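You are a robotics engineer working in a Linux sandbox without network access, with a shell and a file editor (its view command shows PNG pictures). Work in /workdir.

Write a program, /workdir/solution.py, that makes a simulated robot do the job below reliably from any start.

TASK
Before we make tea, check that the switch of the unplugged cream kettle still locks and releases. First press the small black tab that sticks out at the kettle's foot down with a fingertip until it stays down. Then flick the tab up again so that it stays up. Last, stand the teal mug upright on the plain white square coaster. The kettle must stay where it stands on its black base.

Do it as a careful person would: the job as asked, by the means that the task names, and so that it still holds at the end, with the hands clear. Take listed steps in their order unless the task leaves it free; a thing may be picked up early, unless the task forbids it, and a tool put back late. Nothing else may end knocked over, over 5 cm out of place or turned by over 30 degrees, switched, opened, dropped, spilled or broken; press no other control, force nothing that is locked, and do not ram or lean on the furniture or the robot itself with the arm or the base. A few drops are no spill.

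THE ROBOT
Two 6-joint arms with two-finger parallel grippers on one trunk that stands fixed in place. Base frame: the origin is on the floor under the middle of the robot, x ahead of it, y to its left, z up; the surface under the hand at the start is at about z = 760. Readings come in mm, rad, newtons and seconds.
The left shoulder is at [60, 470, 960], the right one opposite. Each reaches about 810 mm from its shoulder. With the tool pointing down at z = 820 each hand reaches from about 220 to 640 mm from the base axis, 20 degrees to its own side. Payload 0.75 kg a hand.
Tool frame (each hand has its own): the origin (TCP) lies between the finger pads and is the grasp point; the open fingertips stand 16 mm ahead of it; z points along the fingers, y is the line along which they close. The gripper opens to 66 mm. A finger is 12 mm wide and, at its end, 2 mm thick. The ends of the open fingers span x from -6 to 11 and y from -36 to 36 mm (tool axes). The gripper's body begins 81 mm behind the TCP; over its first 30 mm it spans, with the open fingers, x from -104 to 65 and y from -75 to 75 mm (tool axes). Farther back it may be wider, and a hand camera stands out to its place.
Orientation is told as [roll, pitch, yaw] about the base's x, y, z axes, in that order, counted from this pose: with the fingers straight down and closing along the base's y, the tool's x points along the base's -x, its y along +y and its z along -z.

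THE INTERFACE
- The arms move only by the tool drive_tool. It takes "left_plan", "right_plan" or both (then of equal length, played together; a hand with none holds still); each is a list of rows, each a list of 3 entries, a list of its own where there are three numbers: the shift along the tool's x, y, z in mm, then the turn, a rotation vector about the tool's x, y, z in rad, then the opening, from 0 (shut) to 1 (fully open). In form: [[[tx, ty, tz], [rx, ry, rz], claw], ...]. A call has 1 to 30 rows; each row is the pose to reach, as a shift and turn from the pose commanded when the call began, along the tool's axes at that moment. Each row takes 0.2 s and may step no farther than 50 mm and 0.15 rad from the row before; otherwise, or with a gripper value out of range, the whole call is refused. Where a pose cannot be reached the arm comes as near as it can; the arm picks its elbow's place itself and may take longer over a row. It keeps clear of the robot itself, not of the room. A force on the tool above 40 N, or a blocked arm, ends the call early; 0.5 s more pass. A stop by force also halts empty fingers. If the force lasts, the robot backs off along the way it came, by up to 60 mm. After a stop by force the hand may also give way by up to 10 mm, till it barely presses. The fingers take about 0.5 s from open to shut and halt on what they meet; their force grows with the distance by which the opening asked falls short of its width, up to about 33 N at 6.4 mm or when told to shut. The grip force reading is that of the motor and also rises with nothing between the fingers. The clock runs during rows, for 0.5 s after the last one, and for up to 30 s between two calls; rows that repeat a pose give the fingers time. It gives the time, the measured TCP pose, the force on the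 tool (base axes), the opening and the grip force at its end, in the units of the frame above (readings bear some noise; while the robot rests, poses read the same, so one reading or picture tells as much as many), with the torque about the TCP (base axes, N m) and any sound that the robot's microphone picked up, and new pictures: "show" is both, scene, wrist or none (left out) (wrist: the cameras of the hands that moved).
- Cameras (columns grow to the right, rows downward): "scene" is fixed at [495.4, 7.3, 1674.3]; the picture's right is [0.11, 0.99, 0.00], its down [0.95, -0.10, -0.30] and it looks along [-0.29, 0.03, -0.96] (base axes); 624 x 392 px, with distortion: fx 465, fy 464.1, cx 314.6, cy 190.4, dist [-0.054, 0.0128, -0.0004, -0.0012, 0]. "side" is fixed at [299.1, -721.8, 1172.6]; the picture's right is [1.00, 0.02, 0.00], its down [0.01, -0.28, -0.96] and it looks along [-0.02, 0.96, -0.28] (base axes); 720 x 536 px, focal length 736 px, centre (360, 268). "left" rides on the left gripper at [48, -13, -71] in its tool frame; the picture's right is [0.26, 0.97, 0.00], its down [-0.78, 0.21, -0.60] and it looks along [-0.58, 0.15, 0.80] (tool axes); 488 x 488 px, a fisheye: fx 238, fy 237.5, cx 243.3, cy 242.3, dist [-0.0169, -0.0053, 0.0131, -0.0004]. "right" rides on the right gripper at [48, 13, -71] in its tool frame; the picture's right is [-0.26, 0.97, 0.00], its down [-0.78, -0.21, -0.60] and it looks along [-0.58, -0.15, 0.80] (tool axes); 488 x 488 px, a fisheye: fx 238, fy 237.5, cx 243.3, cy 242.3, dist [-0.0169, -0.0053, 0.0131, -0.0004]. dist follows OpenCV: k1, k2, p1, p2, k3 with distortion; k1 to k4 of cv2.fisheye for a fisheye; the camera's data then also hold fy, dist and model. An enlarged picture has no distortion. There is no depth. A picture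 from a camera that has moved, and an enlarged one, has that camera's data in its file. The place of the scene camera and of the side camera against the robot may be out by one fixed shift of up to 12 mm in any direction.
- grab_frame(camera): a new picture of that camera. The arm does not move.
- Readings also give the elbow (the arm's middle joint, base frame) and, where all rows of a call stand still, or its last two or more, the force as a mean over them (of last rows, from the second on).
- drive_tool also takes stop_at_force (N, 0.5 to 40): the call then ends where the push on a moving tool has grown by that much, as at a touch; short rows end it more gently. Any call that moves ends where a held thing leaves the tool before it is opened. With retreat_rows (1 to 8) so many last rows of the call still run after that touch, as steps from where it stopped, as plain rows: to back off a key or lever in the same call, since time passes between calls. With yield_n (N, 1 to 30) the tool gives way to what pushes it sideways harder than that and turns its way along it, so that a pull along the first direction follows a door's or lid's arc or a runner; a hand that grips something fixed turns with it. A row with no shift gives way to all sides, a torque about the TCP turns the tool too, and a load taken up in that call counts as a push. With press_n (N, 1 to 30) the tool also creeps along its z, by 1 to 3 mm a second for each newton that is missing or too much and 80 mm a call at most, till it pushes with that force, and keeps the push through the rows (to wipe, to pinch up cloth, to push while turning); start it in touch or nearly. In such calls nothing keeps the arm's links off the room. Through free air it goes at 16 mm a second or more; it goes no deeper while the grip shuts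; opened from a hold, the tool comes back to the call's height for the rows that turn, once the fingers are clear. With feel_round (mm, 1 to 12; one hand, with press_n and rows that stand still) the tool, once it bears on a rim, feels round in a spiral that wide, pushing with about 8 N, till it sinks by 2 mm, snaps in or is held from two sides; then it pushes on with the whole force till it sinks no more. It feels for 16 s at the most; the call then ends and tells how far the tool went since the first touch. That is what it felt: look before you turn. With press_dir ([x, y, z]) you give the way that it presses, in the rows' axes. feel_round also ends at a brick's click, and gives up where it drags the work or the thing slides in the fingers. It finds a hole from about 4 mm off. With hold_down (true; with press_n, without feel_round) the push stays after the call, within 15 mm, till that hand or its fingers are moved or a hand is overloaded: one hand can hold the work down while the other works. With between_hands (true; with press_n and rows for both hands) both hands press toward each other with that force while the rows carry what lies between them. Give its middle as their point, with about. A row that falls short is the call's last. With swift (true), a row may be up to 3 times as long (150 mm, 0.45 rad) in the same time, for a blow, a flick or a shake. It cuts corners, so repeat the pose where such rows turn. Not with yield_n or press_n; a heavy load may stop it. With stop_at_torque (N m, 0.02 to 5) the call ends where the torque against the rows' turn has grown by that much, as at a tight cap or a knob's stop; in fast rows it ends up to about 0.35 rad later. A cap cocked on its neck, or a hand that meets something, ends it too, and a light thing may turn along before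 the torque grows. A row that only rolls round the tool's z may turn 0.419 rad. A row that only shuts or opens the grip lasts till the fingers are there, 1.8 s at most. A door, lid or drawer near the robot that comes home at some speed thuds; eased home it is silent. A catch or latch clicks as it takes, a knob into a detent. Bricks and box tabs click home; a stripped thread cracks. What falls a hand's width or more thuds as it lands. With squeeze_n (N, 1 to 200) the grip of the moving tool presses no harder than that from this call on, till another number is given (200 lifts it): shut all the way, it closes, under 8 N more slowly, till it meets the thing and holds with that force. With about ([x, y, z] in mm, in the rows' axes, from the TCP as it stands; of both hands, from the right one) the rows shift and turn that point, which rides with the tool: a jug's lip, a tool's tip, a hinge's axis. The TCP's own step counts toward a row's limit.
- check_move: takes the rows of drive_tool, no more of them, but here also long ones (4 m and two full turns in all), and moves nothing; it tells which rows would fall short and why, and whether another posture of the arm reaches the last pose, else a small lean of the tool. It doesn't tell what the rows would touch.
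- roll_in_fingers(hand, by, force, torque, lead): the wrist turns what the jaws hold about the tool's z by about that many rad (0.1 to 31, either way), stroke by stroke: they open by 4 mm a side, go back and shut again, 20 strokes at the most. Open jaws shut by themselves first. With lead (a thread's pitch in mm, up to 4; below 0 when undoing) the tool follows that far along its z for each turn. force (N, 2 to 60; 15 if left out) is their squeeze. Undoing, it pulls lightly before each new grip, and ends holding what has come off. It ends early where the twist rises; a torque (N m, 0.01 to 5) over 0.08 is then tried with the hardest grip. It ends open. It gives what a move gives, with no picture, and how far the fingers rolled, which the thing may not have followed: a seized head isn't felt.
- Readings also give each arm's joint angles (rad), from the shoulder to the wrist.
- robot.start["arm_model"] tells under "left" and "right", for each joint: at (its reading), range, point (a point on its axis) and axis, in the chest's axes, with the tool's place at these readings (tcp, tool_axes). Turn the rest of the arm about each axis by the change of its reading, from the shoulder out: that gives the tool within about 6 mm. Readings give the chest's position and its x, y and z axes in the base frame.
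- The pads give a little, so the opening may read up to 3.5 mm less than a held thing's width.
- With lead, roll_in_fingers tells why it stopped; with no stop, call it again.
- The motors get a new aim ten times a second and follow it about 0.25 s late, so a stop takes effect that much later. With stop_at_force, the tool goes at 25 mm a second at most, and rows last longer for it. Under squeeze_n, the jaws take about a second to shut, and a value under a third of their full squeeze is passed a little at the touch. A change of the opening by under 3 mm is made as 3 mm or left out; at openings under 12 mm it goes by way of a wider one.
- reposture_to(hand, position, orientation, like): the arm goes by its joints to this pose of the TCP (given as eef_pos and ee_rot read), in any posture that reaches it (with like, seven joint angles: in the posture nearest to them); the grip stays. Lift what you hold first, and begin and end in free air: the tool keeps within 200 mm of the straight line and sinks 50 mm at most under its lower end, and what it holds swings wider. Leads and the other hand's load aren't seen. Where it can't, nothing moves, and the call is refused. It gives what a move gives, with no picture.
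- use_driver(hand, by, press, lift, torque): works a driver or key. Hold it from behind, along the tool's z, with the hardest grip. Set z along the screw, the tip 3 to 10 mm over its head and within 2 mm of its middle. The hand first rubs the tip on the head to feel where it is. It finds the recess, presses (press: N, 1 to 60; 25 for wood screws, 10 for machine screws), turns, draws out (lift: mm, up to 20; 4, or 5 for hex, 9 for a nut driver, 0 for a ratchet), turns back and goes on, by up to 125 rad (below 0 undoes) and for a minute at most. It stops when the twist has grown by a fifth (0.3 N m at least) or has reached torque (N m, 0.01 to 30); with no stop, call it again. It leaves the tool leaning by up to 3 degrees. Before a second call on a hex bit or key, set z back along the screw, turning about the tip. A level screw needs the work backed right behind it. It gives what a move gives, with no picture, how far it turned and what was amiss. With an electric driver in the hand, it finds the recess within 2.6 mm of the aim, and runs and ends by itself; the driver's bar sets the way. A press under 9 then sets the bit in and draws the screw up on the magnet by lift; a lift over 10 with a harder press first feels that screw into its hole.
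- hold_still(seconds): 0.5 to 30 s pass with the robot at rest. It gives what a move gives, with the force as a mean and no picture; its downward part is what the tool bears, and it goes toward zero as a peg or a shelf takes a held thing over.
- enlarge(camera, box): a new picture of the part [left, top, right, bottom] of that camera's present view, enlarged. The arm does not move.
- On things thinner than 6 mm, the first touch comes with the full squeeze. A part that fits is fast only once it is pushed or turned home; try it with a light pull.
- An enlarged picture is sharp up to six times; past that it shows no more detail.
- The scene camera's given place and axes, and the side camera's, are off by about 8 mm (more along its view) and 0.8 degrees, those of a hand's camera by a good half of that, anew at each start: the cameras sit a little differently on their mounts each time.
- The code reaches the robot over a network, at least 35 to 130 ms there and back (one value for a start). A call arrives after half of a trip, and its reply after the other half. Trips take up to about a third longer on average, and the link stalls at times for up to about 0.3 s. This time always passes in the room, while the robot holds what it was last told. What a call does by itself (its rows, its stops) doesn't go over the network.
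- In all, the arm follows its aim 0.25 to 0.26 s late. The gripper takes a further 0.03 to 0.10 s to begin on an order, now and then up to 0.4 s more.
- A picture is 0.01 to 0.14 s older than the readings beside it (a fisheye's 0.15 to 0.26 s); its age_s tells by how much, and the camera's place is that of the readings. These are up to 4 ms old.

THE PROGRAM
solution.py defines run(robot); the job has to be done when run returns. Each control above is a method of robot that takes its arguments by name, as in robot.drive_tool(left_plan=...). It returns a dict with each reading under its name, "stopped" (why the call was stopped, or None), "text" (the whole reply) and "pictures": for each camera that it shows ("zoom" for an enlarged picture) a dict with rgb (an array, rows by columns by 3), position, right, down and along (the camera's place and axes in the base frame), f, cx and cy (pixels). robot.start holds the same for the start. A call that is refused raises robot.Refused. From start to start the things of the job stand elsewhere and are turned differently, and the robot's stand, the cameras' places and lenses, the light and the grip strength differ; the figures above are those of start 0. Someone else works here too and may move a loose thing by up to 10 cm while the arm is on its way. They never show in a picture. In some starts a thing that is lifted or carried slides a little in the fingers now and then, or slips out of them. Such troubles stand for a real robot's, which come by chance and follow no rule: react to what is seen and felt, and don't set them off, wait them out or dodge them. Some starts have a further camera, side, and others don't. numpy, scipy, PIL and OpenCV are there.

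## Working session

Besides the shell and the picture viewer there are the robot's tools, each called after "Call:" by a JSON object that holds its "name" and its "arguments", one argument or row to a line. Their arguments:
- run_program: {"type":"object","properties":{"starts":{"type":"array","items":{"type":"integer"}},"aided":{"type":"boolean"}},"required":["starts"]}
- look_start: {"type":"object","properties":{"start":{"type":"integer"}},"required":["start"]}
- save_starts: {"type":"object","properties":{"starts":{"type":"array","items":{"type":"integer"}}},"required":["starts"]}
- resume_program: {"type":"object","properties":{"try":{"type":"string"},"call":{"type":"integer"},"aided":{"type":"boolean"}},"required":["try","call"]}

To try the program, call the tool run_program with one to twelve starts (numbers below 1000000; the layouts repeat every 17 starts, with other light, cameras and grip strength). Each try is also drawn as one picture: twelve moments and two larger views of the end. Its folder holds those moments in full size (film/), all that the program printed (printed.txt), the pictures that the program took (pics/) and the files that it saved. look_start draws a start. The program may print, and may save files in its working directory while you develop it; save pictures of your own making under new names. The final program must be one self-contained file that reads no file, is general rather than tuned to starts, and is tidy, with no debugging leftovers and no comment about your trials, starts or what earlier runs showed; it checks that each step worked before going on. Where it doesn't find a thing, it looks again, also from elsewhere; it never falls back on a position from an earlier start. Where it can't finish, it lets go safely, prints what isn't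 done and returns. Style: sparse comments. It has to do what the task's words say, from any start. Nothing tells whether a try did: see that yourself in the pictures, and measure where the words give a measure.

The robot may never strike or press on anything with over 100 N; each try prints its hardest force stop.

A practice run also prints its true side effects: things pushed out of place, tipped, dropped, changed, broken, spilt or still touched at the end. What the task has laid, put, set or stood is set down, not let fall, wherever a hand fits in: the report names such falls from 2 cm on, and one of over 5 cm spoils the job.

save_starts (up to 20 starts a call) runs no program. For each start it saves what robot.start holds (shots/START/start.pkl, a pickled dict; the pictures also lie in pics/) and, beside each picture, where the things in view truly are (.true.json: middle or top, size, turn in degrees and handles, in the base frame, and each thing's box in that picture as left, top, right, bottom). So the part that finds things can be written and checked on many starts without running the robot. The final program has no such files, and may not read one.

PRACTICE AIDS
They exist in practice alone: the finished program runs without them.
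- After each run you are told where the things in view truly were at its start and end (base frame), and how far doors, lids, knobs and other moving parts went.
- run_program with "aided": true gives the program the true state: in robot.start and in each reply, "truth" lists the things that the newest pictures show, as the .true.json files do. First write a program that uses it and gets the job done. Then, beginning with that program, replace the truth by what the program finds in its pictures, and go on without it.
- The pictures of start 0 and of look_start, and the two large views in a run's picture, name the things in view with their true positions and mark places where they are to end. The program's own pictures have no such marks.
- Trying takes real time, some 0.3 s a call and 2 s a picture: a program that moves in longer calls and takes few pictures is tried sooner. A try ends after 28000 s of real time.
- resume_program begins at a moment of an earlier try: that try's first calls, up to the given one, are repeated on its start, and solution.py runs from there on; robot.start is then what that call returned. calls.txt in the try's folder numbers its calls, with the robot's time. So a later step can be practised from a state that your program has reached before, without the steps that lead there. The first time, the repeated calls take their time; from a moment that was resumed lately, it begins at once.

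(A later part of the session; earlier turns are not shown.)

```bash
cd /workdir && cat src/e_find.py src/f_switch.py
```

```text
# ---------------------------------------------------------------- mug, coaster and the search for things

MUG_RADIUS, MUG_HEIGHT, COASTER_HALF, COASTER_TOP = 39.0, 95.0, 47.5, TABLE + 4
MUG_HANDLE = np.array([(47, 76), (56, 73), (64, 67), (69, 58), (71, 48), (69, 38), (65, 29), (58, 21), (49, 15)], float)
KETTLE_HANDLE = np.array([(72, 195), (98, 195), (114, 187), (122, 170), (125, 130), (127, 85), (121, 66), (105, 57)], float)
CELL = 3.0
PLAN = np.stack(np.meshgrid(np.arange(90, 760, CELL), np.arange(-480, 560, CELL), 0.0, indexing="ij"), -1)[:, :, 0]


class Mug:
    """foot: the middle of its underside; axes: toward the handle, across, up."""

    def __init__(self, foot, axes=np.eye(3)):
        self.foot, self.axes = foot, axes

    @property
    def lean(self):
        return np.arccos(min(self.axes[2, 2], 1.0))

    def moved(self, R, shift, about):
        return Mug(about + R @ (self.foot - about) + shift, R @ self.axes)

    def hull(self):
        return self.foot + np.vstack([ring(ORIGIN, MUG_RADIUS, z, 24)[0] for z in (0, 30, 70, MUG_HEIGHT)]) @ self.axes.T

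    def handle(self, spread=(0,)):
        return self.foot + np.vstack([MUG_HANDLE[:, :1] * heading(rad(a)) + MUG_HANDLE[:, 1:] * Z for a in spread]) @ self.axes.T

    def clearance(self, points):
        """The distance to the mug with its handle turned any way."""
        d = points - self.foot
        return np.minimum(np.maximum(flat(d) - MUG_RADIUS, d[:, 2] - MUG_HEIGHT), np.maximum(flat(d) - 77, d[:, 2] - 80)).min()

    def mask(self, view):
        view = copy.copy(view)
        view.clear = view.clear.copy()
        view.hide(self.hull(), 2)
        view.hide(self.handle((-9, 9)), 5)
        return view

    def outline(self, eye):
        outline, eye = Outline(), (eye - self.foot) @ self.axes
        points, out, along = ring(ORIGIN, 37.7, 93.1, 72)
        facing = np.sum(unit((eye - points) * [1, 1, 0]) * out, 1)
        outline.add("lip", PALE, points, along, Z - out, facing > 0.1)
        outline.add("rim", WHITE, ring(ORIGIN, 38.4, 94.6, 72)[0], along, -out, facing < -0.1)
        outline.add("foot", TEAL, ring(ORIGIN, 36.3, 1.4, 72)[0], along, Z - out, facing > 0.15)
        for out in flanks(ORIGIN, MUG_RADIUS, 0, 0, eye):
            outline.line("wall", TEAL, 37.3 * out + 12 * Z, 39.3 * out + 88 * Z, -out, 16)
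        outline.done()
        outline.points = self.foot + outline.points @ self.axes.T
        outline.tangent, outline.high = outline.tangent @ self.axes.T, outline.high @ self.axes.T
        return outline

    def find_handle(self, view):
        """Turns the mug to where its handle shows; a handle that doesn't show stays, if it may be hidden there."""
        body = copy.copy(view)
        body.clear = view.clear.copy()
        body.hide(self.hull(), 1)
        turns = np.arange(0, 360, 4)
        uv = view.project(self.handle(turns)).reshape(len(turns), -1, 2)
        votes = np.sum(body.sees(uv) * np.clip(sample(view.planes, uv)[..., 2] / 0.1, -1, 1), 1)
        votes = sum(np.roll(votes, i) * (4 - abs(i)) for i in range(-3, 4)) / 16 + 0.3 * np.cos(rad(turns))
        self.axes = self.axes @ turn(rad(turns[np.argmax(votes)]) * Z)


class Coaster:
    def __init__(self, middle, yaw):
        self.middle, self.yaw = middle * [1, 1, 0] + COASTER_TOP * Z, yaw

    def outline(self):
        outline = Outline()
        for quarter in range(4):
            out, along = heading(self.yaw + np.array([quarter, quarter + 1]) * np.pi / 2)
            middle = self.middle + COASTER_HALF * out - Z
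            outline.line(f"side{quarter}", WHITE, middle - 44 * along, middle + 44 * along, -out, 20)
        return outline.done()


def colour_maps(view, z):
    """How colourless, white and teal the picture is at each cell of the level z."""
    uv = view.project(PLAN + z * Z)
    seen, rgb, teal = view.sees(uv), sample(view.rgb, uv), sample(view.planes, uv)[..., 2]
    plain = seen * np.clip(1.6 - np.abs(teal + 0.03) / 0.15, 0, 1)
    bright = np.clip(rgb.min(-1) / (np.median(view.rgb[..., 0][view.clear > 0]) + 20) * 2.5 - 1.2, 0, 1)
    return plain, plain * bright, seen * np.clip(teal / 0.05 - 0.8, 0, 1)


def around(cells, inner, outer):
    """The mean of the cells that lie between two distances from each cell."""
    steps = np.arange(-int(outer / CELL), int(outer / CELL) + 1) * CELL
    distance = np.hypot(steps[:, None], steps)
    kernel = np.float32((distance >= inner) & (distance <= outer))
    return cv2.filter2D(np.float32(cells), -1, kernel / kernel.sum(), borderType=cv2.BORDER_CONSTANT)


def peaks(score, near, count):
    score = score * (flat(PLAN - near[0]) < near[1])
    for _ in range(count):
        if score.max() <= 0.02:
            return
        place = PLAN.reshape(-1, 3)[np.argmax(score)]
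        score = score * (flat(PLAN - place) > 20)
        yield place


ANYWHERE = np.array([380.0, 0, 0]), 450


def wide_reaches(view, place):
    pixel = np.linalg.norm(view.p - place - TABLE * Z) / view.f[0]
    return [int(np.clip(mm / pixel, 2, 16)) for mm in (14, 10, 7, 5, 3, 2)]


def lean_sigma(view):
    """How far (rad, then mm in height) a camera's given pose may be off."""
    return [0.04, 0.04, 0, 0, 0, 6] if view.model == "fisheye" else [0.008, 0.008, 0, 0, 0, 6]


def find_mug(view, near=ANYWHERE):
    plain, _, teal = colour_maps(view, TABLE + MUG_HEIGHT)
    score = (around(plain, 0, 35) - 0.7 * around(plain, 42, 50)) * np.clip(around(teal, 36, 85) * 120, 0, 1)
    found = []
    for place in peaks(score, near, 6):
        foot = place + TABLE * Z

        def model(x, full):
            moved = view.moved(x[:3], x[3:6], foot + MUG_HEIGHT * Z)
            return moved, Mug(foot + [x[6], x[7], 0]).outline(moved.p)

        fit = Fit(model, np.zeros(8), lean_sigma(view) + [15, 15], wide_reaches(view, place))
        mug = Mug(foot + [fit.x[6], fit.x[7], 0])
        mug.find_handle(fit.view)
        found.append((fit.support() * min(fit.count("lip", "rim") / 45, 1), mug, fit))
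    return max(found, key=lambda each: each[0], default=(0, None, None))


def find_coaster(view, near=ANYWHERE):
    white = colour_maps(view, COASTER_TOP)[1]
    found = []
    for place in peaks(around(white, 0, 48) - 0.7 * around(white, 68, 80), near, 4):
        def model(x, full):
            return view.moved(x[:3], x[3:6], place + TABLE * Z), Coaster(place + [x[6], x[7], 0], x[8]).outline()

        fit = max((Fit(model, [0] * 8 + [yaw], lean_sigma(view) + [15, 15, 0.3], wide_reaches(view, place))
                   for yaw in rad([0, 22, 45, 67])), key=lambda fit: fit.hit.sum())
        coaster = Coaster(place + [fit.x[6], fit.x[7], 0], fit.x[8])
        sides = sorted(fit.support(f"side{quarter}") for quarter in range(4))
        face = fit.view.project(coaster.middle + grid((-38, 38), (-38, 38), (0, 0), count=6) @ turn(coaster.yaw * Z).T)
        shades = sample(view.rgb, face[view.sees(face)]).min(-1) if view.sees(face).any() else np.zeros(1)
        even = np.mean(np.abs(shades - np.median(shades)) < 0.3 * np.median(shades))
        found.append((np.mean(sides[1:]) * (0.8 + 0.2 * sides[0]) * even, coaster, fit))
    return max(found, key=lambda each: each[0], default=(0, None, None))


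def kettle_yaw(view, centre):
    """The heading at which the tab, the gauge and the handle lie best on edges."""
    votes, yaws = [], rad(np.arange(0, 360, 3))
    for yaw in yaws:
        outline = Kettle(centre, yaw).outline(view.p, True)
        used = outline.used & np.isin(outline.name, ("tab", "gauge"))
        line = centre + KETTLE_HANDLE[:, :1] * heading(yaw + HANDLE_TURN) + (TABLE + KETTLE_HANDLE[:, 1:]) * Z
        for (a, b), side in itertools.product(zip(line, line[1:]), (-1, 1)):
            out = side * unit(np.cross(b - a, a - view.p))
            outline.line("handle", GREY, a + 11 * out, b + 11 * out, out, 3)
        used = np.r_[used, outline.done().used[len(used):]]
        uv, normal = outline.in_picture(view)
        rise = find_edges(view, uv, normal, outline.kind, 2)[1]
        votes.append(np.sum((used & view.sees(uv)) * (np.clip(rise / 0.12, 0, 1) - 0.3)))
    return yaws[np.argmax(np.array(votes) + 0.5 * (np.roll(votes, 1) + np.roll(votes, -1)))]


def find_kettle(view, near=ANYWHERE):
    plain, white, _ = colour_maps(view, TABLE + 12)
    score = (around(plain, 0, 86) - 0.8 * around(plain, 93, 104)) * around(colour_maps(view, TABLE + 212)[0], 0, 58)
    found = []
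    for place in peaks(score * np.clip(around(white, 0, 110) * 20, 0, 1), near, 4):
        def model(x, full):
            moved = view.moved(x[:3], x[3:6], place + TABLE * Z)
            outline = Kettle(place + [x[6], x[7], 0], 0).outline(moved.p, full)
            outline.used &= np.isin(outline.name, ("base", "foot", "body"))
            return moved, outline

        fit = Fit(model, np.zeros(8), lean_sigma(view) + [15, 15], wide_reaches(view, place))
        found.append((fit.support() * min(fit.count() / 50, 1), place + [fit.x[6], fit.x[7], 0], fit))
    quality, centre, fit = max(found, key=lambda each: each[0], default=(0, None, None))
    if quality < 0.4:
        return 0, None, None
    kettle = Kettle(centre, kettle_yaw(fit.view, centre))
    fit, kettle = fit_kettle(fit.view, centre + TABLE * Z, kettle, [0.005, 0.005, 0, 0, 0, 3, 5, 5, 0.05, 0, 0, 0], [0], (3, 2, 2))
    return fit.support() * min(fit.count() / 50, 1), kettle, fit


# ---------------------------------------------------------------- the switch

class Switch:
    """Works the tab with one fingertip. Places are (outward, across, up) from the tab's pivot."""

    def __init__(self, arm, kettle, R):
        self.arm, self.kettle, self.R = arm, kettle, R
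        self.ahead = unit(R[:, 2] * [1, 1, 0]) @ turn(kettle.yaw * Z)

    @property
    def tip(self):
        return (self.arm.p + self.arm.R @ FINGERTIP - self.kettle.on_tab(ORIGIN, 0)) @ turn(self.kettle.yaw * Z)

    @property
    def is_down(self):
        return self.kettle.tilt > 0.75 * TAB_DOWN

    @property
    def is_up(self):
        return self.kettle.tilt < 0.25 * TAB_DOWN

    @property
    def clicked(self):
        return "click" in self.arm.reply["text"]

    def tcp(self, tip):
        return self.kettle.on_tab(tip, 0) - self.R @ FINGERTIP

    def under(self, depth):
        """A place below the pressed tab, this far past its near corner."""
        return np.array([51.3, -PADDLE_HALF[1], -26.5]) + depth * self.ahead - 3 * np.cross(self.ahead, Z)

    def room_needed(self):
        tips = ABOVE_TAB, self.under(10), self.under(-16), self.under(-16) + 40 * Z
        return np.vstack([self.tcp(tip) + HAND_POINTS @ self.R.T for tip in tips])

    def match(self, view, kettle, wide):
        if wide:
            starts = [np.r_[view.R[:, :2] @ aside, np.zeros(9)] for aside in itertools.product((0, -0.05, 0.05), repeat=2)]
            sigma, reaches = [0.05] * 3 + [6] * 3 + [8, 8, 0.04, 0.01, 0.5, 0.5], WIDE
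        else:
            starts = [np.eye(12)[9] * (tilt - kettle.tilt) for tilt in (0, TAB_DOWN / 2, TAB_DOWN)]
            sigma, reaches = [0.015] * 3 + [3] * 3 + [1, 1, 0.01, 0.3, 1, 1], (8, 5, 4, 3, 2)
        self.fit, kettle = fit_kettle(view, self.arm.p, kettle, sigma, starts, reaches)
        if self.fit.support() < 0.62:
            return False
        self.arm.correct(self.fit.x[:3], self.fit.x[3:6])
        self.kettle = kettle
        return True

    def see(self, first=False):
        view = self.arm.look()
        if not first and self.match(view, self.kettle, False) or self.match(view, self.kettle, True):
            return
        found = find_kettle(view, (self.kettle.centre, 100))[1]
        if not (found and self.match(view, found, True)):
            raise Trouble("the hand's camera does not make out the kettle")

    def move(self, tip, speed=50.0):
        self.arm.go(self.tcp(tip), R=self.R, speed=speed)
        self.see()

    def reach(self, tip, within):
        for _ in range(5):
            self.move(tip)
            if np.linalg.norm(self.tip - tip) < within:
                return
        if np.linalg.norm(self.tip - tip) > within + 2.5:
            raise Trouble("the fingertip does not settle at the tab")

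    def press(self):
        self.reach(TOUCH + 25 * Z, 6)
        self.reach(TOUCH + 13 * Z, 3)
        for _ in range(14):
            self.move(TOUCH + (self.tip[2] - 3.2) * Z)
            if self.clicked or self.is_down or self.tip[2] < -5:
                break
        self.reach(TOUCH + 18 * Z, 5)
        return self.is_down

    def flick(self, depth):
        """Slides the fingertip under the tab's corner and lifts until the tab springs up."""
        under, beside, clear = self.under(depth), self.under(-13), self.under(-16) * [1, 1, 0]
        self.reach(clear + 16 * Z, 6)
        self.reach(beside + 14 * Z, 4)
        self.reach(beside, 2.5)
        self.reach(under, 3.5)
        for _ in range(14):
            if self.clicked or self.is_up or self.tip[2] > -11.5:
                break
            self.move(under * [1, 1, 0] + (self.tip[2] + 2.8) * Z)
        self.reach(clear + (self.tip[2] - 2) * Z, 6)
        self.reach(clear + 25 * Z, 8)
        return self.is_up

    def withdraw(self):
        tip = self.tip
        if tip[2] < 10:
            tip = tip - 25 * self.ahead
            self.arm.go(self.tcp(tip), speed=50)
            self.arm.go(self.tcp(tip * [1, 1, 0] + 25 * Z), speed=50)
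        if tip[2] < 40:
            self.arm.go(self.tcp(ABOVE_TAB), R=self.R, speed=80)
```

```bash
cd /workdir && cat src/g_mug.py src/h_job.py; cat dev/build.sh dev/trace.py dev/x7.py dev/sum.py
```

```text
# ---------------------------------------------------------------- moving the mug

GRIP_RADIUS, GRIP_DEPTH, HOVER, LIFT, LEG = 36.8, 20.0, 130.0, 19.0, 42.0


class Slipped(Trouble):
    pass


class Hold:
    """A grip on the mug's wall from above, with the hand's headings for taking it and setting it down."""

    def __init__(self, tilt, side, take=0.0, give=0.0):
        self.tilt, self.side, self.take, self.give = tilt, side, take, give

    def pose(self, foot, toward, up=0.0):
        R = tool_frame(toward, self.tilt)
        return foot + (MUG_HEIGHT - GRIP_DEPTH + up) * Z - self.side * GRIP_RADIUS * R[:, 1] - 2.5 * R[:, 0], R


def plan_hold(arm, kettle, mug, goal):
    """The grip that leaves the most room to the joints' limits, the handle, the kettle and its tab."""
    def room(points, gap):
        return min(kettle.clearance(points), kettle.tab_clearance(points)) / gap

    def stances(hold, foot, height):
        d = foot - arm.shoulder
        for swing in rad(np.arange(-75, 76, 15)):
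            toward = np.arctan2(d[1], d[0]) + swing
            poses = [hold.pose(foot, toward, up) for up in (0, height)]
            joints = np.array([arm.placed(*pose).q for pose in poses])
            slack = min(np.min(joints - JOINT_LOW), np.min(JOINT_HIGH - joints)) / 0.2
            hand = np.vstack([p + HAND_POINTS @ R.T for p, R in poses])
            yield min(slack, room(hand, 25), 1.0) - 0.1 * abs(swing), toward

    choices = []
    for tilt, side in itertools.product(rad([5, 15, 25, 35]), (-1, 1)):
        hold = Hold(tilt, side)
        takes = [(min(score, (0.9 + side * tool_frame(toward, tilt)[:, 1] @ mug.axes[:, 0]) / 0.4), toward)
                 for score, toward in stances(hold, mug.foot, HOVER)]
        for (first, take), (last, give) in itertools.product(sorted(takes)[-5:], sorted(stances(hold, goal, 90))[-7:]):
            way = [mug.moved(turn(share * (give - take) * Z), share * (goal - mug.foot), mug.foot) for share in (0.33, 0.67, 1)]
            least = min(first, last, *(room(np.vstack([each.hull(), each.handle()]), 30) for each in way))
            score = least + 0.2 * (first + last) - 1.5 * tilt ** 2 - 0.05 * abs(give - take) + 0.05 * side * arm.side
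            choices.append((score, least, Hold(tilt, side, take, give)))
    _, least, hold = max(choices, key=lambda choice: choice[0])
    if least < 0:
        raise Trouble("there is no room to take the mug to its place")
    return hold


def bare_spot(view, kettle, mug, coaster, room_needed):
    """The nearest place on the bare table where the mug is out of the way."""
    uv = view.project(PLAN + TABLE * Z)
    colours = sample(view.rgb, uv)
    tint = colours / (colours.sum(-1, keepdims=True) + 20)
    bare = view.sees(uv) & (np.linalg.norm(tint - np.median(tint[flat(PLAN - mug.foot) < 160], 0), axis=-1) < 0.06)
    cost = flat(PLAN - mug.foot) + 1500 * (1 - around(bare, 0, 65))
    cost[(flat(PLAN - coaster.middle) < 135) | (PLAN[..., 0] < min(kettle.centre[0], mug.foot[0]) - 10)] = np.inf
    cost[flat(PLAN - kettle.centre) < 250] = np.inf
    places, cost = PLAN[::4, ::4].reshape(-1, 3) + TABLE * Z, cost[::4, ::4].ravel()
    for i in np.argsort(cost):
        if cost[i] < 600 and Mug(places[i]).clearance(room_needed) > 50:
            return places[i]
    raise Trouble("the mug is in the way of the tab, and there is no bare place for it")


class Porter:
    """Takes the mug by its rim and carries it low over the table, steered by the hand's camera."""

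    def __init__(self, arm, kettle, mug, coaster, spot=None):
        self.arm, self.kettle, self.mug, self.coaster, self.spot = arm, kettle, mug, coaster, spot
        self.hold = self.in_hand = self.origin = self.fit = None

    @property
    def goal(self):
        return self.coaster.middle if self.spot is None else self.spot

    def adopt(self, about):
        """Takes over the camera's lean and height from the last fit, which turned it about this point."""
        spin, shift, p = self.fit.x[:3], self.fit.x[3:6], self.arm.p
        self.arm.correct(spin, about + turn(spin) @ (p - about) + shift - p)

    def see_mug(self):
        """Looks at the standing mug; gives how far it is from where it was expected, and the picture without it."""
        view, mug = self.arm.look(), self.mug
        about = mug.foot + MUG_HEIGHT * Z

        def model(x, full):
            moved = view.moved(x[:3], x[3:6], about)
            return moved, Mug(mug.foot + [x[6], x[7], 0]).outline(moved.p)

        self.fit = best_fit(model, [np.r_[np.zeros(5), start] for start in (ORIGIN, *6 * np.eye(3), *-6 * np.eye(3))],
                            [0.03, 0.03, 0, 0, 0, 5, 10, 10])
        if self.fit.support() > 0.5:
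            self.adopt(about)
            foot, view = mug.foot + [*self.fit.x[6:], 0], self.fit.view
        else:
            quality, found, self.fit = find_mug(view, (mug.foot, 140))
            if quality < 0.45:
                raise Trouble("the hand's camera does not make out the mug")
            foot = found.foot
        self.mug = Mug(foot, mug.axes)
        self.mug.find_handle(self.fit.view)
        return flat(foot - mug.foot), self.mug.mask(view)

    def see_held(self):
        """Finds how the mug hangs in the hand; gives the picture without it."""
        arm, view = self.arm, self.arm.look()
        mug = self.in_hand.moved(arm.R, arm.p, ORIGIN)

        def changed(x):
            return mug.moved(turn(mug.axes @ x[:3]), x[3:], arm.p)

        def model(x, full):
            return view, changed(x).outline(view.p)

        tilts = (0, 0), (0.12, 0), (-0.12, 0), (0, 0.12), (0, -0.12)
        same = best_fit(model, [np.zeros(6)], [0.01, 0.01, 0, 0.7, 0.7, 0.7], (4, 3, 2, 2))
        free = best_fit(model, [[*tilt, 0, 0, 0, -drop] for drop in (0, 7, 15) for tilt in tilts], [0.1, 0.1, 0, 4, 4, 6])
        self.fit = free if free.support() > same.support() + 0.08 else same
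        if self.fit.support() < 0.4 or arm.width < 2:
            raise Slipped("the mug left the fingers")
        self.mug = changed(self.fit.x)
        self.in_hand = self.mug.moved(arm.R.T, -arm.p, arm.p)
        return self.mug.mask(view)

    def see_coaster(self, view):
        """Follows the coaster; tells whether the picture fixes its place."""
        coaster = self.coaster

        def changed(x):
            return Coaster(coaster.middle + [x[6], x[7], 0], coaster.yaw + x[8])

        def model(x, full):
            return view.moved(x[:3], x[3:6], coaster.middle), changed(x).outline()

        self.fit = fit = best_fit(model, [[0] * 6 + [*start, 0] for start in itertools.product((0, -10, 10), repeat=2)],
                                  [0.015, 0.015, 0, 0, 0, 3, 12, 12, 0.08])
        hits = np.array([fit.hit[fit.name == f"side{quarter}"].sum() for quarter in range(4)])
        if fit.support() > 0.6 and min(hits[::2].sum(), hits[1::2].sum()) > 4:
            self.adopt(coaster.middle)
            self.coaster = changed(fit.x)
            if self.in_hand:
                self.mug = self.in_hand.moved(self.arm.R, self.arm.p, ORIGIN)
            return True
        quality, found, _ = find_coaster(view, (coaster.middle, 140))
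        if quality > 0.62:
            self.coaster = found
        return False

    def take(self):
        arm = self.arm
        for _ in range(6):
            goal, handle = self.goal, self.mug.axes[:, 0]
            self.hold = hold = plan_hold(arm, self.kettle, self.mug, goal)
            p, R = hold.pose(self.mug.foot, hold.take, HOVER)
            arm.go(p, R=R)
            moved, view = self.see_mug()
            self.see_coaster(view)
            if max(moved, flat(self.goal - goal)) > 35 or handle @ self.mug.axes[:, 0] < 0.95:
                continue
            for up in (85, 50, 22, 0):
                p, R = hold.pose(self.mug.foot, hold.take, up)
                arm.go(p, R=R, speed=80)
                if self.see_mug()[0] > 15:
                    arm.go(arm.p + (HOVER - up) * Z)
                    break
            else:
                arm.settle(hold.pose(self.mug.foot, hold.take)[0], R, within=2.5)
                arm.grip(0)
                self.in_hand, self.origin = self.mug.moved(arm.R.T, -arm.p, arm.p), self.mug.foot
                return
        raise Trouble("the mug does not keep still")

    def bring(self, foot, toward, speed=70.0):
        """Brings the mug's foot to this place, upright, with the hand at this heading."""
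        arm, mug = self.arm, self.mug
        swing = wrap(toward - np.arctan2(-arm.R[0, 1], arm.R[1, 1]))
        S = turn(swing * Z) @ turn(np.cross(mug.axes[:, 2], Z))
        arm.go(foot + S @ (arm.p - mug.foot), R=S @ arm.R, speed=speed)
        self.mug = self.in_hand.moved(arm.R, arm.p, ORIGIN)

    def step_toward(self, goal):
        """One short leg; a mug that hangs low is only raised."""
        hold, foot = self.hold, self.mug.foot * [1, 1, 0]
        way = goal * [1, 1, 0] - foot
        if self.mug.foot[2] > TABLE + 12 + 36 * self.mug.lean:
            foot = foot + way * min(1, LEG / (flat(way) + 1e-6))
        gone, left = flat(foot - self.origin), flat(foot - self.goal)
        self.bring(foot + (TABLE + LIFT) * Z, hold.take + (hold.give - hold.take) * gone / max(gone + left, 30))

    def carry(self):
        """Carries the mug over its goal; back, if the coaster is not there. Tells whether it got there."""
        lost, tries = False, 0
        self.step_toward(self.mug.foot)
        for _ in range(30):
            view = self.see_held()
            seen = self.spot is not None or self.see_coaster(view)
            depth = MUG_HEIGHT + (self.mug.foot - self.arm.p) @ self.mug.axes[:, 2]
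            if (depth < 6 or self.mug.lean > 0.35) and flat(self.mug.foot - self.coaster.middle) > 110:
                return False
            lost &= not seen
            distance = flat((self.origin if lost else self.goal) - self.mug.foot)
            tries += distance < 8
            if distance < 1.5 + tries:
                if seen or lost:
                    return seen
                lost, tries = True, 0
            self.step_toward(self.origin if lost else self.goal)
        return False

    def set_down(self):
        """Lowers the mug until the hand sinks no further."""
        arm, place = self.arm, self.arm.p * [1, 1, 0]
        level = COASTER_TOP if flat(self.mug.foot - self.coaster.middle) < 95 else TABLE
        arm.go(arm.p - max(self.mug.foot[2] - level - 2, 0) * Z, speed=40)
        for _ in range(7):
            before = arm.p[2]
            arm.go(place + (before - 4) * Z, speed=30)
            if before - arm.p[2] < 1.8:
                break
        self.mug = self.in_hand.moved(arm.R, arm.p, ORIGIN)

    def let_go(self):
        arm, mug = self.arm, self.mug
        self.in_hand = None
        arm.grip(FULL_OPENING)
        arm.go(arm.p + 75 * Z, speed=80)
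        level = COASTER_TOP if flat(mug.foot - self.coaster.middle) < 60 else TABLE
        self.mug = Mug(mug.foot * [1, 1, 0] + level * Z, turn(np.arctan2(mug.axes[1, 0], mug.axes[0, 0]) * Z))

    def deliver(self):
        for _ in range(6):
            self.take()
            try:
                self.carry()
                self.set_down()
            except Slipped as trouble:
                print(trouble)
            except Trouble as trouble:
                print(trouble)
                if self.arm.width > 2:
                    self.set_down()
            finally:
                self.let_go()
            seen = self.see_coaster(self.see_mug()[1])
            if flat(self.mug.foot - self.goal) < (9 if self.spot is None else 20) and (seen or self.spot is not None):
                return
            if not seen and flat(self.mug.foot - self.origin) < 20:
                break
        raise Trouble("the mug did not get to its place")


# ---------------------------------------------------------------- the job

PRESS, FLICK, PLACE = "press the tab down", "flick the tab up", "stand the mug on the coaster"
PARK, LOOKOUT = np.array([330.0, 450, 1100]), np.array([280.0, 240, 1100])


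class Job:
    def __init__(self, robot):
        self.robot = robot
        self.arms = Arm(robot, "left"), Arm(robot, "right")
        self.kettle = self.mug = self.coaster = self.view = None
        self.ready, self.to_do = False, [PRESS, FLICK, PLACE]

    @staticmethod
    def park(arm, toward=0.0):
        arm.spin, arm.shift = np.eye(3), np.zeros(3)
        arm.go(*overhead(arm.p, PARK * [1, arm.side, 1]), R=tool_frame(toward, 0), speed=200)

    def prepare(self):
        """Clears the fixed cameras' view and finds where the hands' cameras sit."""
        for arm in self.arms:
            views = [View(self.robot.start["pictures"][arm.hand])]
            arm.go((arm.p + 25 * unit(arm.shoulder - arm.p)) * [1, 1, 0] + (PARK[2] - 5) * Z)
            views.append(arm.look())
            for toward in (0, -0.6, 0.6, -1.2):
                self.park(arm, toward * arm.side)
                views.append(arm.look())
                if arm.calibrate(views) > 0.8:
                    break
        self.ready = True

    def fixed_view(self, camera):
        return View(self.robot.grab_frame(camera=camera)["pictures"][camera])

    def views(self):
        for camera in ("scene", "side", "scene"):
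            if camera in self.robot.start["pictures"]:
                yield self.fixed_view(camera)
        for arm in self.arms[::-1]:
            for place, toward in ((PARK, -1.1), (LOOKOUT, -0.8), (LOOKOUT, 0)):
                arm.go(place * [1, arm.side, 1], R=tool_frame(toward * arm.side, 0))
                yield arm.look()
            self.park(arm)

    def survey(self, *names):
        """Finds these things with the fixed cameras, failing that with the hands' cameras."""
        finders = {"kettle": (find_kettle, 0.55), "mug": (find_mug, 0.5), "coaster": (find_coaster, 0.62)}
        missing = list(names)
        for view in self.views():
            for name in list(missing):
                quality, thing, _ = finders[name][0](view)
                if quality > finders[name][1]:
                    setattr(self, name, thing)
                    missing.remove(name)
                    self.view = view
            if not missing:
                break
        for arm in self.arms:
            if flat(arm.p - PARK * [1, arm.side, 1]) > 40:
                self.park(arm)
        # A coaster that was seen before and now lies under the mug cannot be seen again.
        if missing and not (missing == ["coaster"] and self.coaster and flat(self.coaster.middle - self.mug.foot) < 110):
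            raise Trouble("not to be seen: " + ", ".join(missing))

    def move_mug(self, spot=None):
        arm = self.arms[int(self.mug.foot[1] < self.kettle.centre[1])]
        porter = Porter(arm, self.kettle, self.mug, self.coaster, spot)
        try:
            porter.deliver()
        finally:
            self.coaster = porter.coaster
            arm.go(arm.p + max(TABLE + 190 - arm.p[2], 1) * Z)
            self.park(arm)

    def work_switch(self):
        self.survey("kettle", "mug", "coaster")
        arm, R = switch_stance(self.arms, self.kettle)
        switch = Switch(arm, self.kettle, R)
        if self.mug.clearance(switch.room_needed()) < 18:
            self.move_mug(bare_spot(self.view, self.kettle, self.mug, self.coaster, switch.room_needed()))
            return
        p, facing = viewpoint(arm, self.kettle, R)
        arm.go(*overhead(arm.p, p), R=facing, speed=200)
        try:
            quality, mug, _ = find_mug(self.fixed_view("scene"))
            if quality > 0.5 and mug.clearance(switch.room_needed()) < 10:
                raise Trouble("the mug is in the way of the tab")
            switch.see(first=True)
            switch.move(ABOVE_TAB, speed=120)
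            if PRESS in self.to_do:
                if not any(switch.press() for _ in range(3)):
                    raise Trouble("the tab does not stay down")
                self.to_do.remove(PRESS)
            if not any(switch.flick(depth) for depth in (10, 13, 15)):
                raise Trouble("the tab does not stay up")
            self.to_do.remove(FLICK)
        finally:
            switch.withdraw()
            arm.go(p + switch.kettle.centre - self.kettle.centre, R=facing)
            self.park(arm)

    def place_mug(self):
        self.survey("mug", "coaster")
        self.move_mug()
        self.to_do.remove(PLACE)


def run(robot):
    job = Job(robot)
    for _ in range(9):
        try:
            if not job.ready:
                job.prepare()
            elif FLICK in job.to_do:
                job.work_switch()
            elif job.to_do:
                job.place_mug()
        except (Trouble, robot.Refused) as trouble:
            print(trouble)
    print("not done: " + "; ".join(job.to_do) if job.to_do else "done")
#!/bin/bash
# build.sh parts... : letters are src parts, anything else is a file
cd /workdir; : > solution.py
for p in "$@"; do if [ ${#p} = 1 ]; then cat src/${p}_*.py; else cat $p; fi >> solution.py; done
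python -m py_compile solution.py


import pickle
np.set_printoptions(precision=1, suppress=True, linewidth=200)
LOG = []


class Spy:
    def __init__(self, robot):
        self._r, self.start = robot, robot.start
        LOG.append(("start", {}, robot.start))

    def __getattr__(self, name):
        def call(**kw):
            r = getattr(self._r, name)(**kw)
            LOG.append((name, kw, r))
            extra = [l for l in r["text"].split("\n") if not l.startswith(("left_", "right_", "t:", "chest", "left joints", "right joints"))]
            if name == "drive_tool" and any(l.strip() for l in extra):
                print("   text:", " | ".join(extra)[:200])
            return r
        return call


def dump():
    pickle.dump(LOG, open("log.pkl", "wb"))


def things():
    T = {}
    for _, _, r in LOG:
        T.update({t["name"]: t for t in r.get("truth", [])})
    return T


def wrap_method(cls, name, after):
    inner = getattr(cls, name)
    def outer(self, *a, **kw):
        r = 'EXC'
        try:
            r = inner(self, *a, **kw)
            return r
        finally:
            try:
                after(self, r)
            except Exception as e:
                note('log failed', name, repr(e))
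    setattr(cls, name, outer)


NOTES, FITS = [], []
def note(*a):
    NOTES.append(' '.join(str(x) for x in (len(LOG) - 1,) + a))


def keep(tag, f):
    FITS.append((tag, f.view.p, f.view.R, f.outline.points, f.outline.used, f.hit, len(LOG) - 1))


def log_switch(s, r):
    T, fit = things(), s.fit; keep('sw', fit)
    true = ('true %.1f' % T['kettle switch']['now'], T['kettle']['centre'][:2], T['kettle']['yaw']) if T else ()
    note('tip', s.tip, 'tilt %.1f' % np.degrees(s.kettle.tilt), 'sup %.2f %.2f n%d' % (fit.support(), fit.support('tab'), fit.count('tab')), *true, r or '')


def log_mug(tag):
    def f(s, r):
        T = things(); keep(tag, s.fit); true = ()
        if T:
            m = T['mug']; M = np.array(m['centre']) - 19 * heading(rad(m['yaw']))
            true = '| true', M[:2], m['foot_top_z'][0], m['tilt'], T['blank coaster']['centre'][:2]
        note(tag, 'sup %.2f n%d' % (s.fit.support(), s.fit.count()), 'foot', s.mug.foot, 'lean %.1f' % np.degrees(s.mug.lean), 'C', s.coaster.middle[:2], *true, 'w', s.arm.width,
             'depth %.0f' % (MUG_HEIGHT + (s.mug.foot - s.arm.p) @ s.mug.axes[:, 2]), r if isinstance(r, (bool, str)) else '')
    return f


wrap_method(Switch, 'see', log_switch)
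wrap_method(Porter, 'see_mug', log_mug('mug'))
wrap_method(Porter, 'see_held', log_mug('held'))
wrap_method(Porter, 'see_coaster', log_mug('coas'))
wrap_method(Porter, 'take', lambda s, r: note('hold', np.degrees([s.hold.tilt, s.hold.take, s.hold.give]), s.hold.side, 'spot', s.spot))
wrap_method(Porter, 'set_down', lambda s, r: note('set down', s.mug.foot))
wrap_method(Arm, 'calibrate', lambda s, r: note('cal', s.hand, r))
wrap_method(Job, 'survey', lambda s, r: note('survey', s.kettle.centre, np.degrees(s.kettle.yaw).round(), s.mug.foot, s.coaster.middle))
plain_run, plain_print = run, print


def print(*a):
    note('PRINT', *a)
    if 'text:' not in str(a[0]) or 'click' not in str(a):
        plain_print(len(LOG) - 1, *a)


def run(robot):
    spy = Spy(robot)
    spy.Refused = robot.Refused
    try:
        plain_run(spy)
    finally:
        dump(); pickle.dump(FITS, open('fits.pkl', 'wb')); open('notes.txt', 'w').write('\n'.join(NOTES) + '\n')
import sys,glob,re
import numpy as np
for d in sorted(glob.glob('/workdir/runs/%s_*'%sys.argv[1]),key=lambda d:int(d.split('start')[-1])):
    L=[l.rstrip() for l in open(d+'/notes.txt')]
    sup=lambda tag:[float(l.split('sup ')[1].split()[0]) for l in L if len(l.split())>1 and l.split()[1]==tag and 'sup ' in l]
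    holds=[l.split('hold')[1].split('spot')[0].strip() for l in L if ' hold ' in l]
    depth=[int(l.split('depth ')[1].split()[0]) for l in L if ' held ' in l]
    mugs=[l for l in L if ' mug sup' in l]; last=[l for l in L if ' coas ' in l][-1:]
    off=''
    if last and 'true' in last[0]:
        v=[float(x) for x in re.findall(r'-?\d+\.?\d*',last[0].split('true')[1])]; off='off %.1f'%np.hypot(v[0]-v[4],v[1]-v[5])
    K=[l.split('true')[1].split(None,1)[1] for l in L if ' tip ' in l and 'true' in l]
    print(d.split('/')[-1],'cal',[l.split()[-1][:4] for l in L if ' cal ' in l],'sw n%d min %.2f'%(len(sup('tip')),min(sup('tip') or [0])),'mug n%d min %.2f'%(len(sup('mug')),min(sup('mug') or [0])),'held min %.2f'%min(sup('held') or [0]),'depth',depth and (max(depth),min(depth)),holds,off,K and K[0]!=K[-1] and (K[0],K[-1]) or '',[l[:90] for l in L if 'PRINT' in l and 'click' not in l and not l.endswith('PRINT done')])
```

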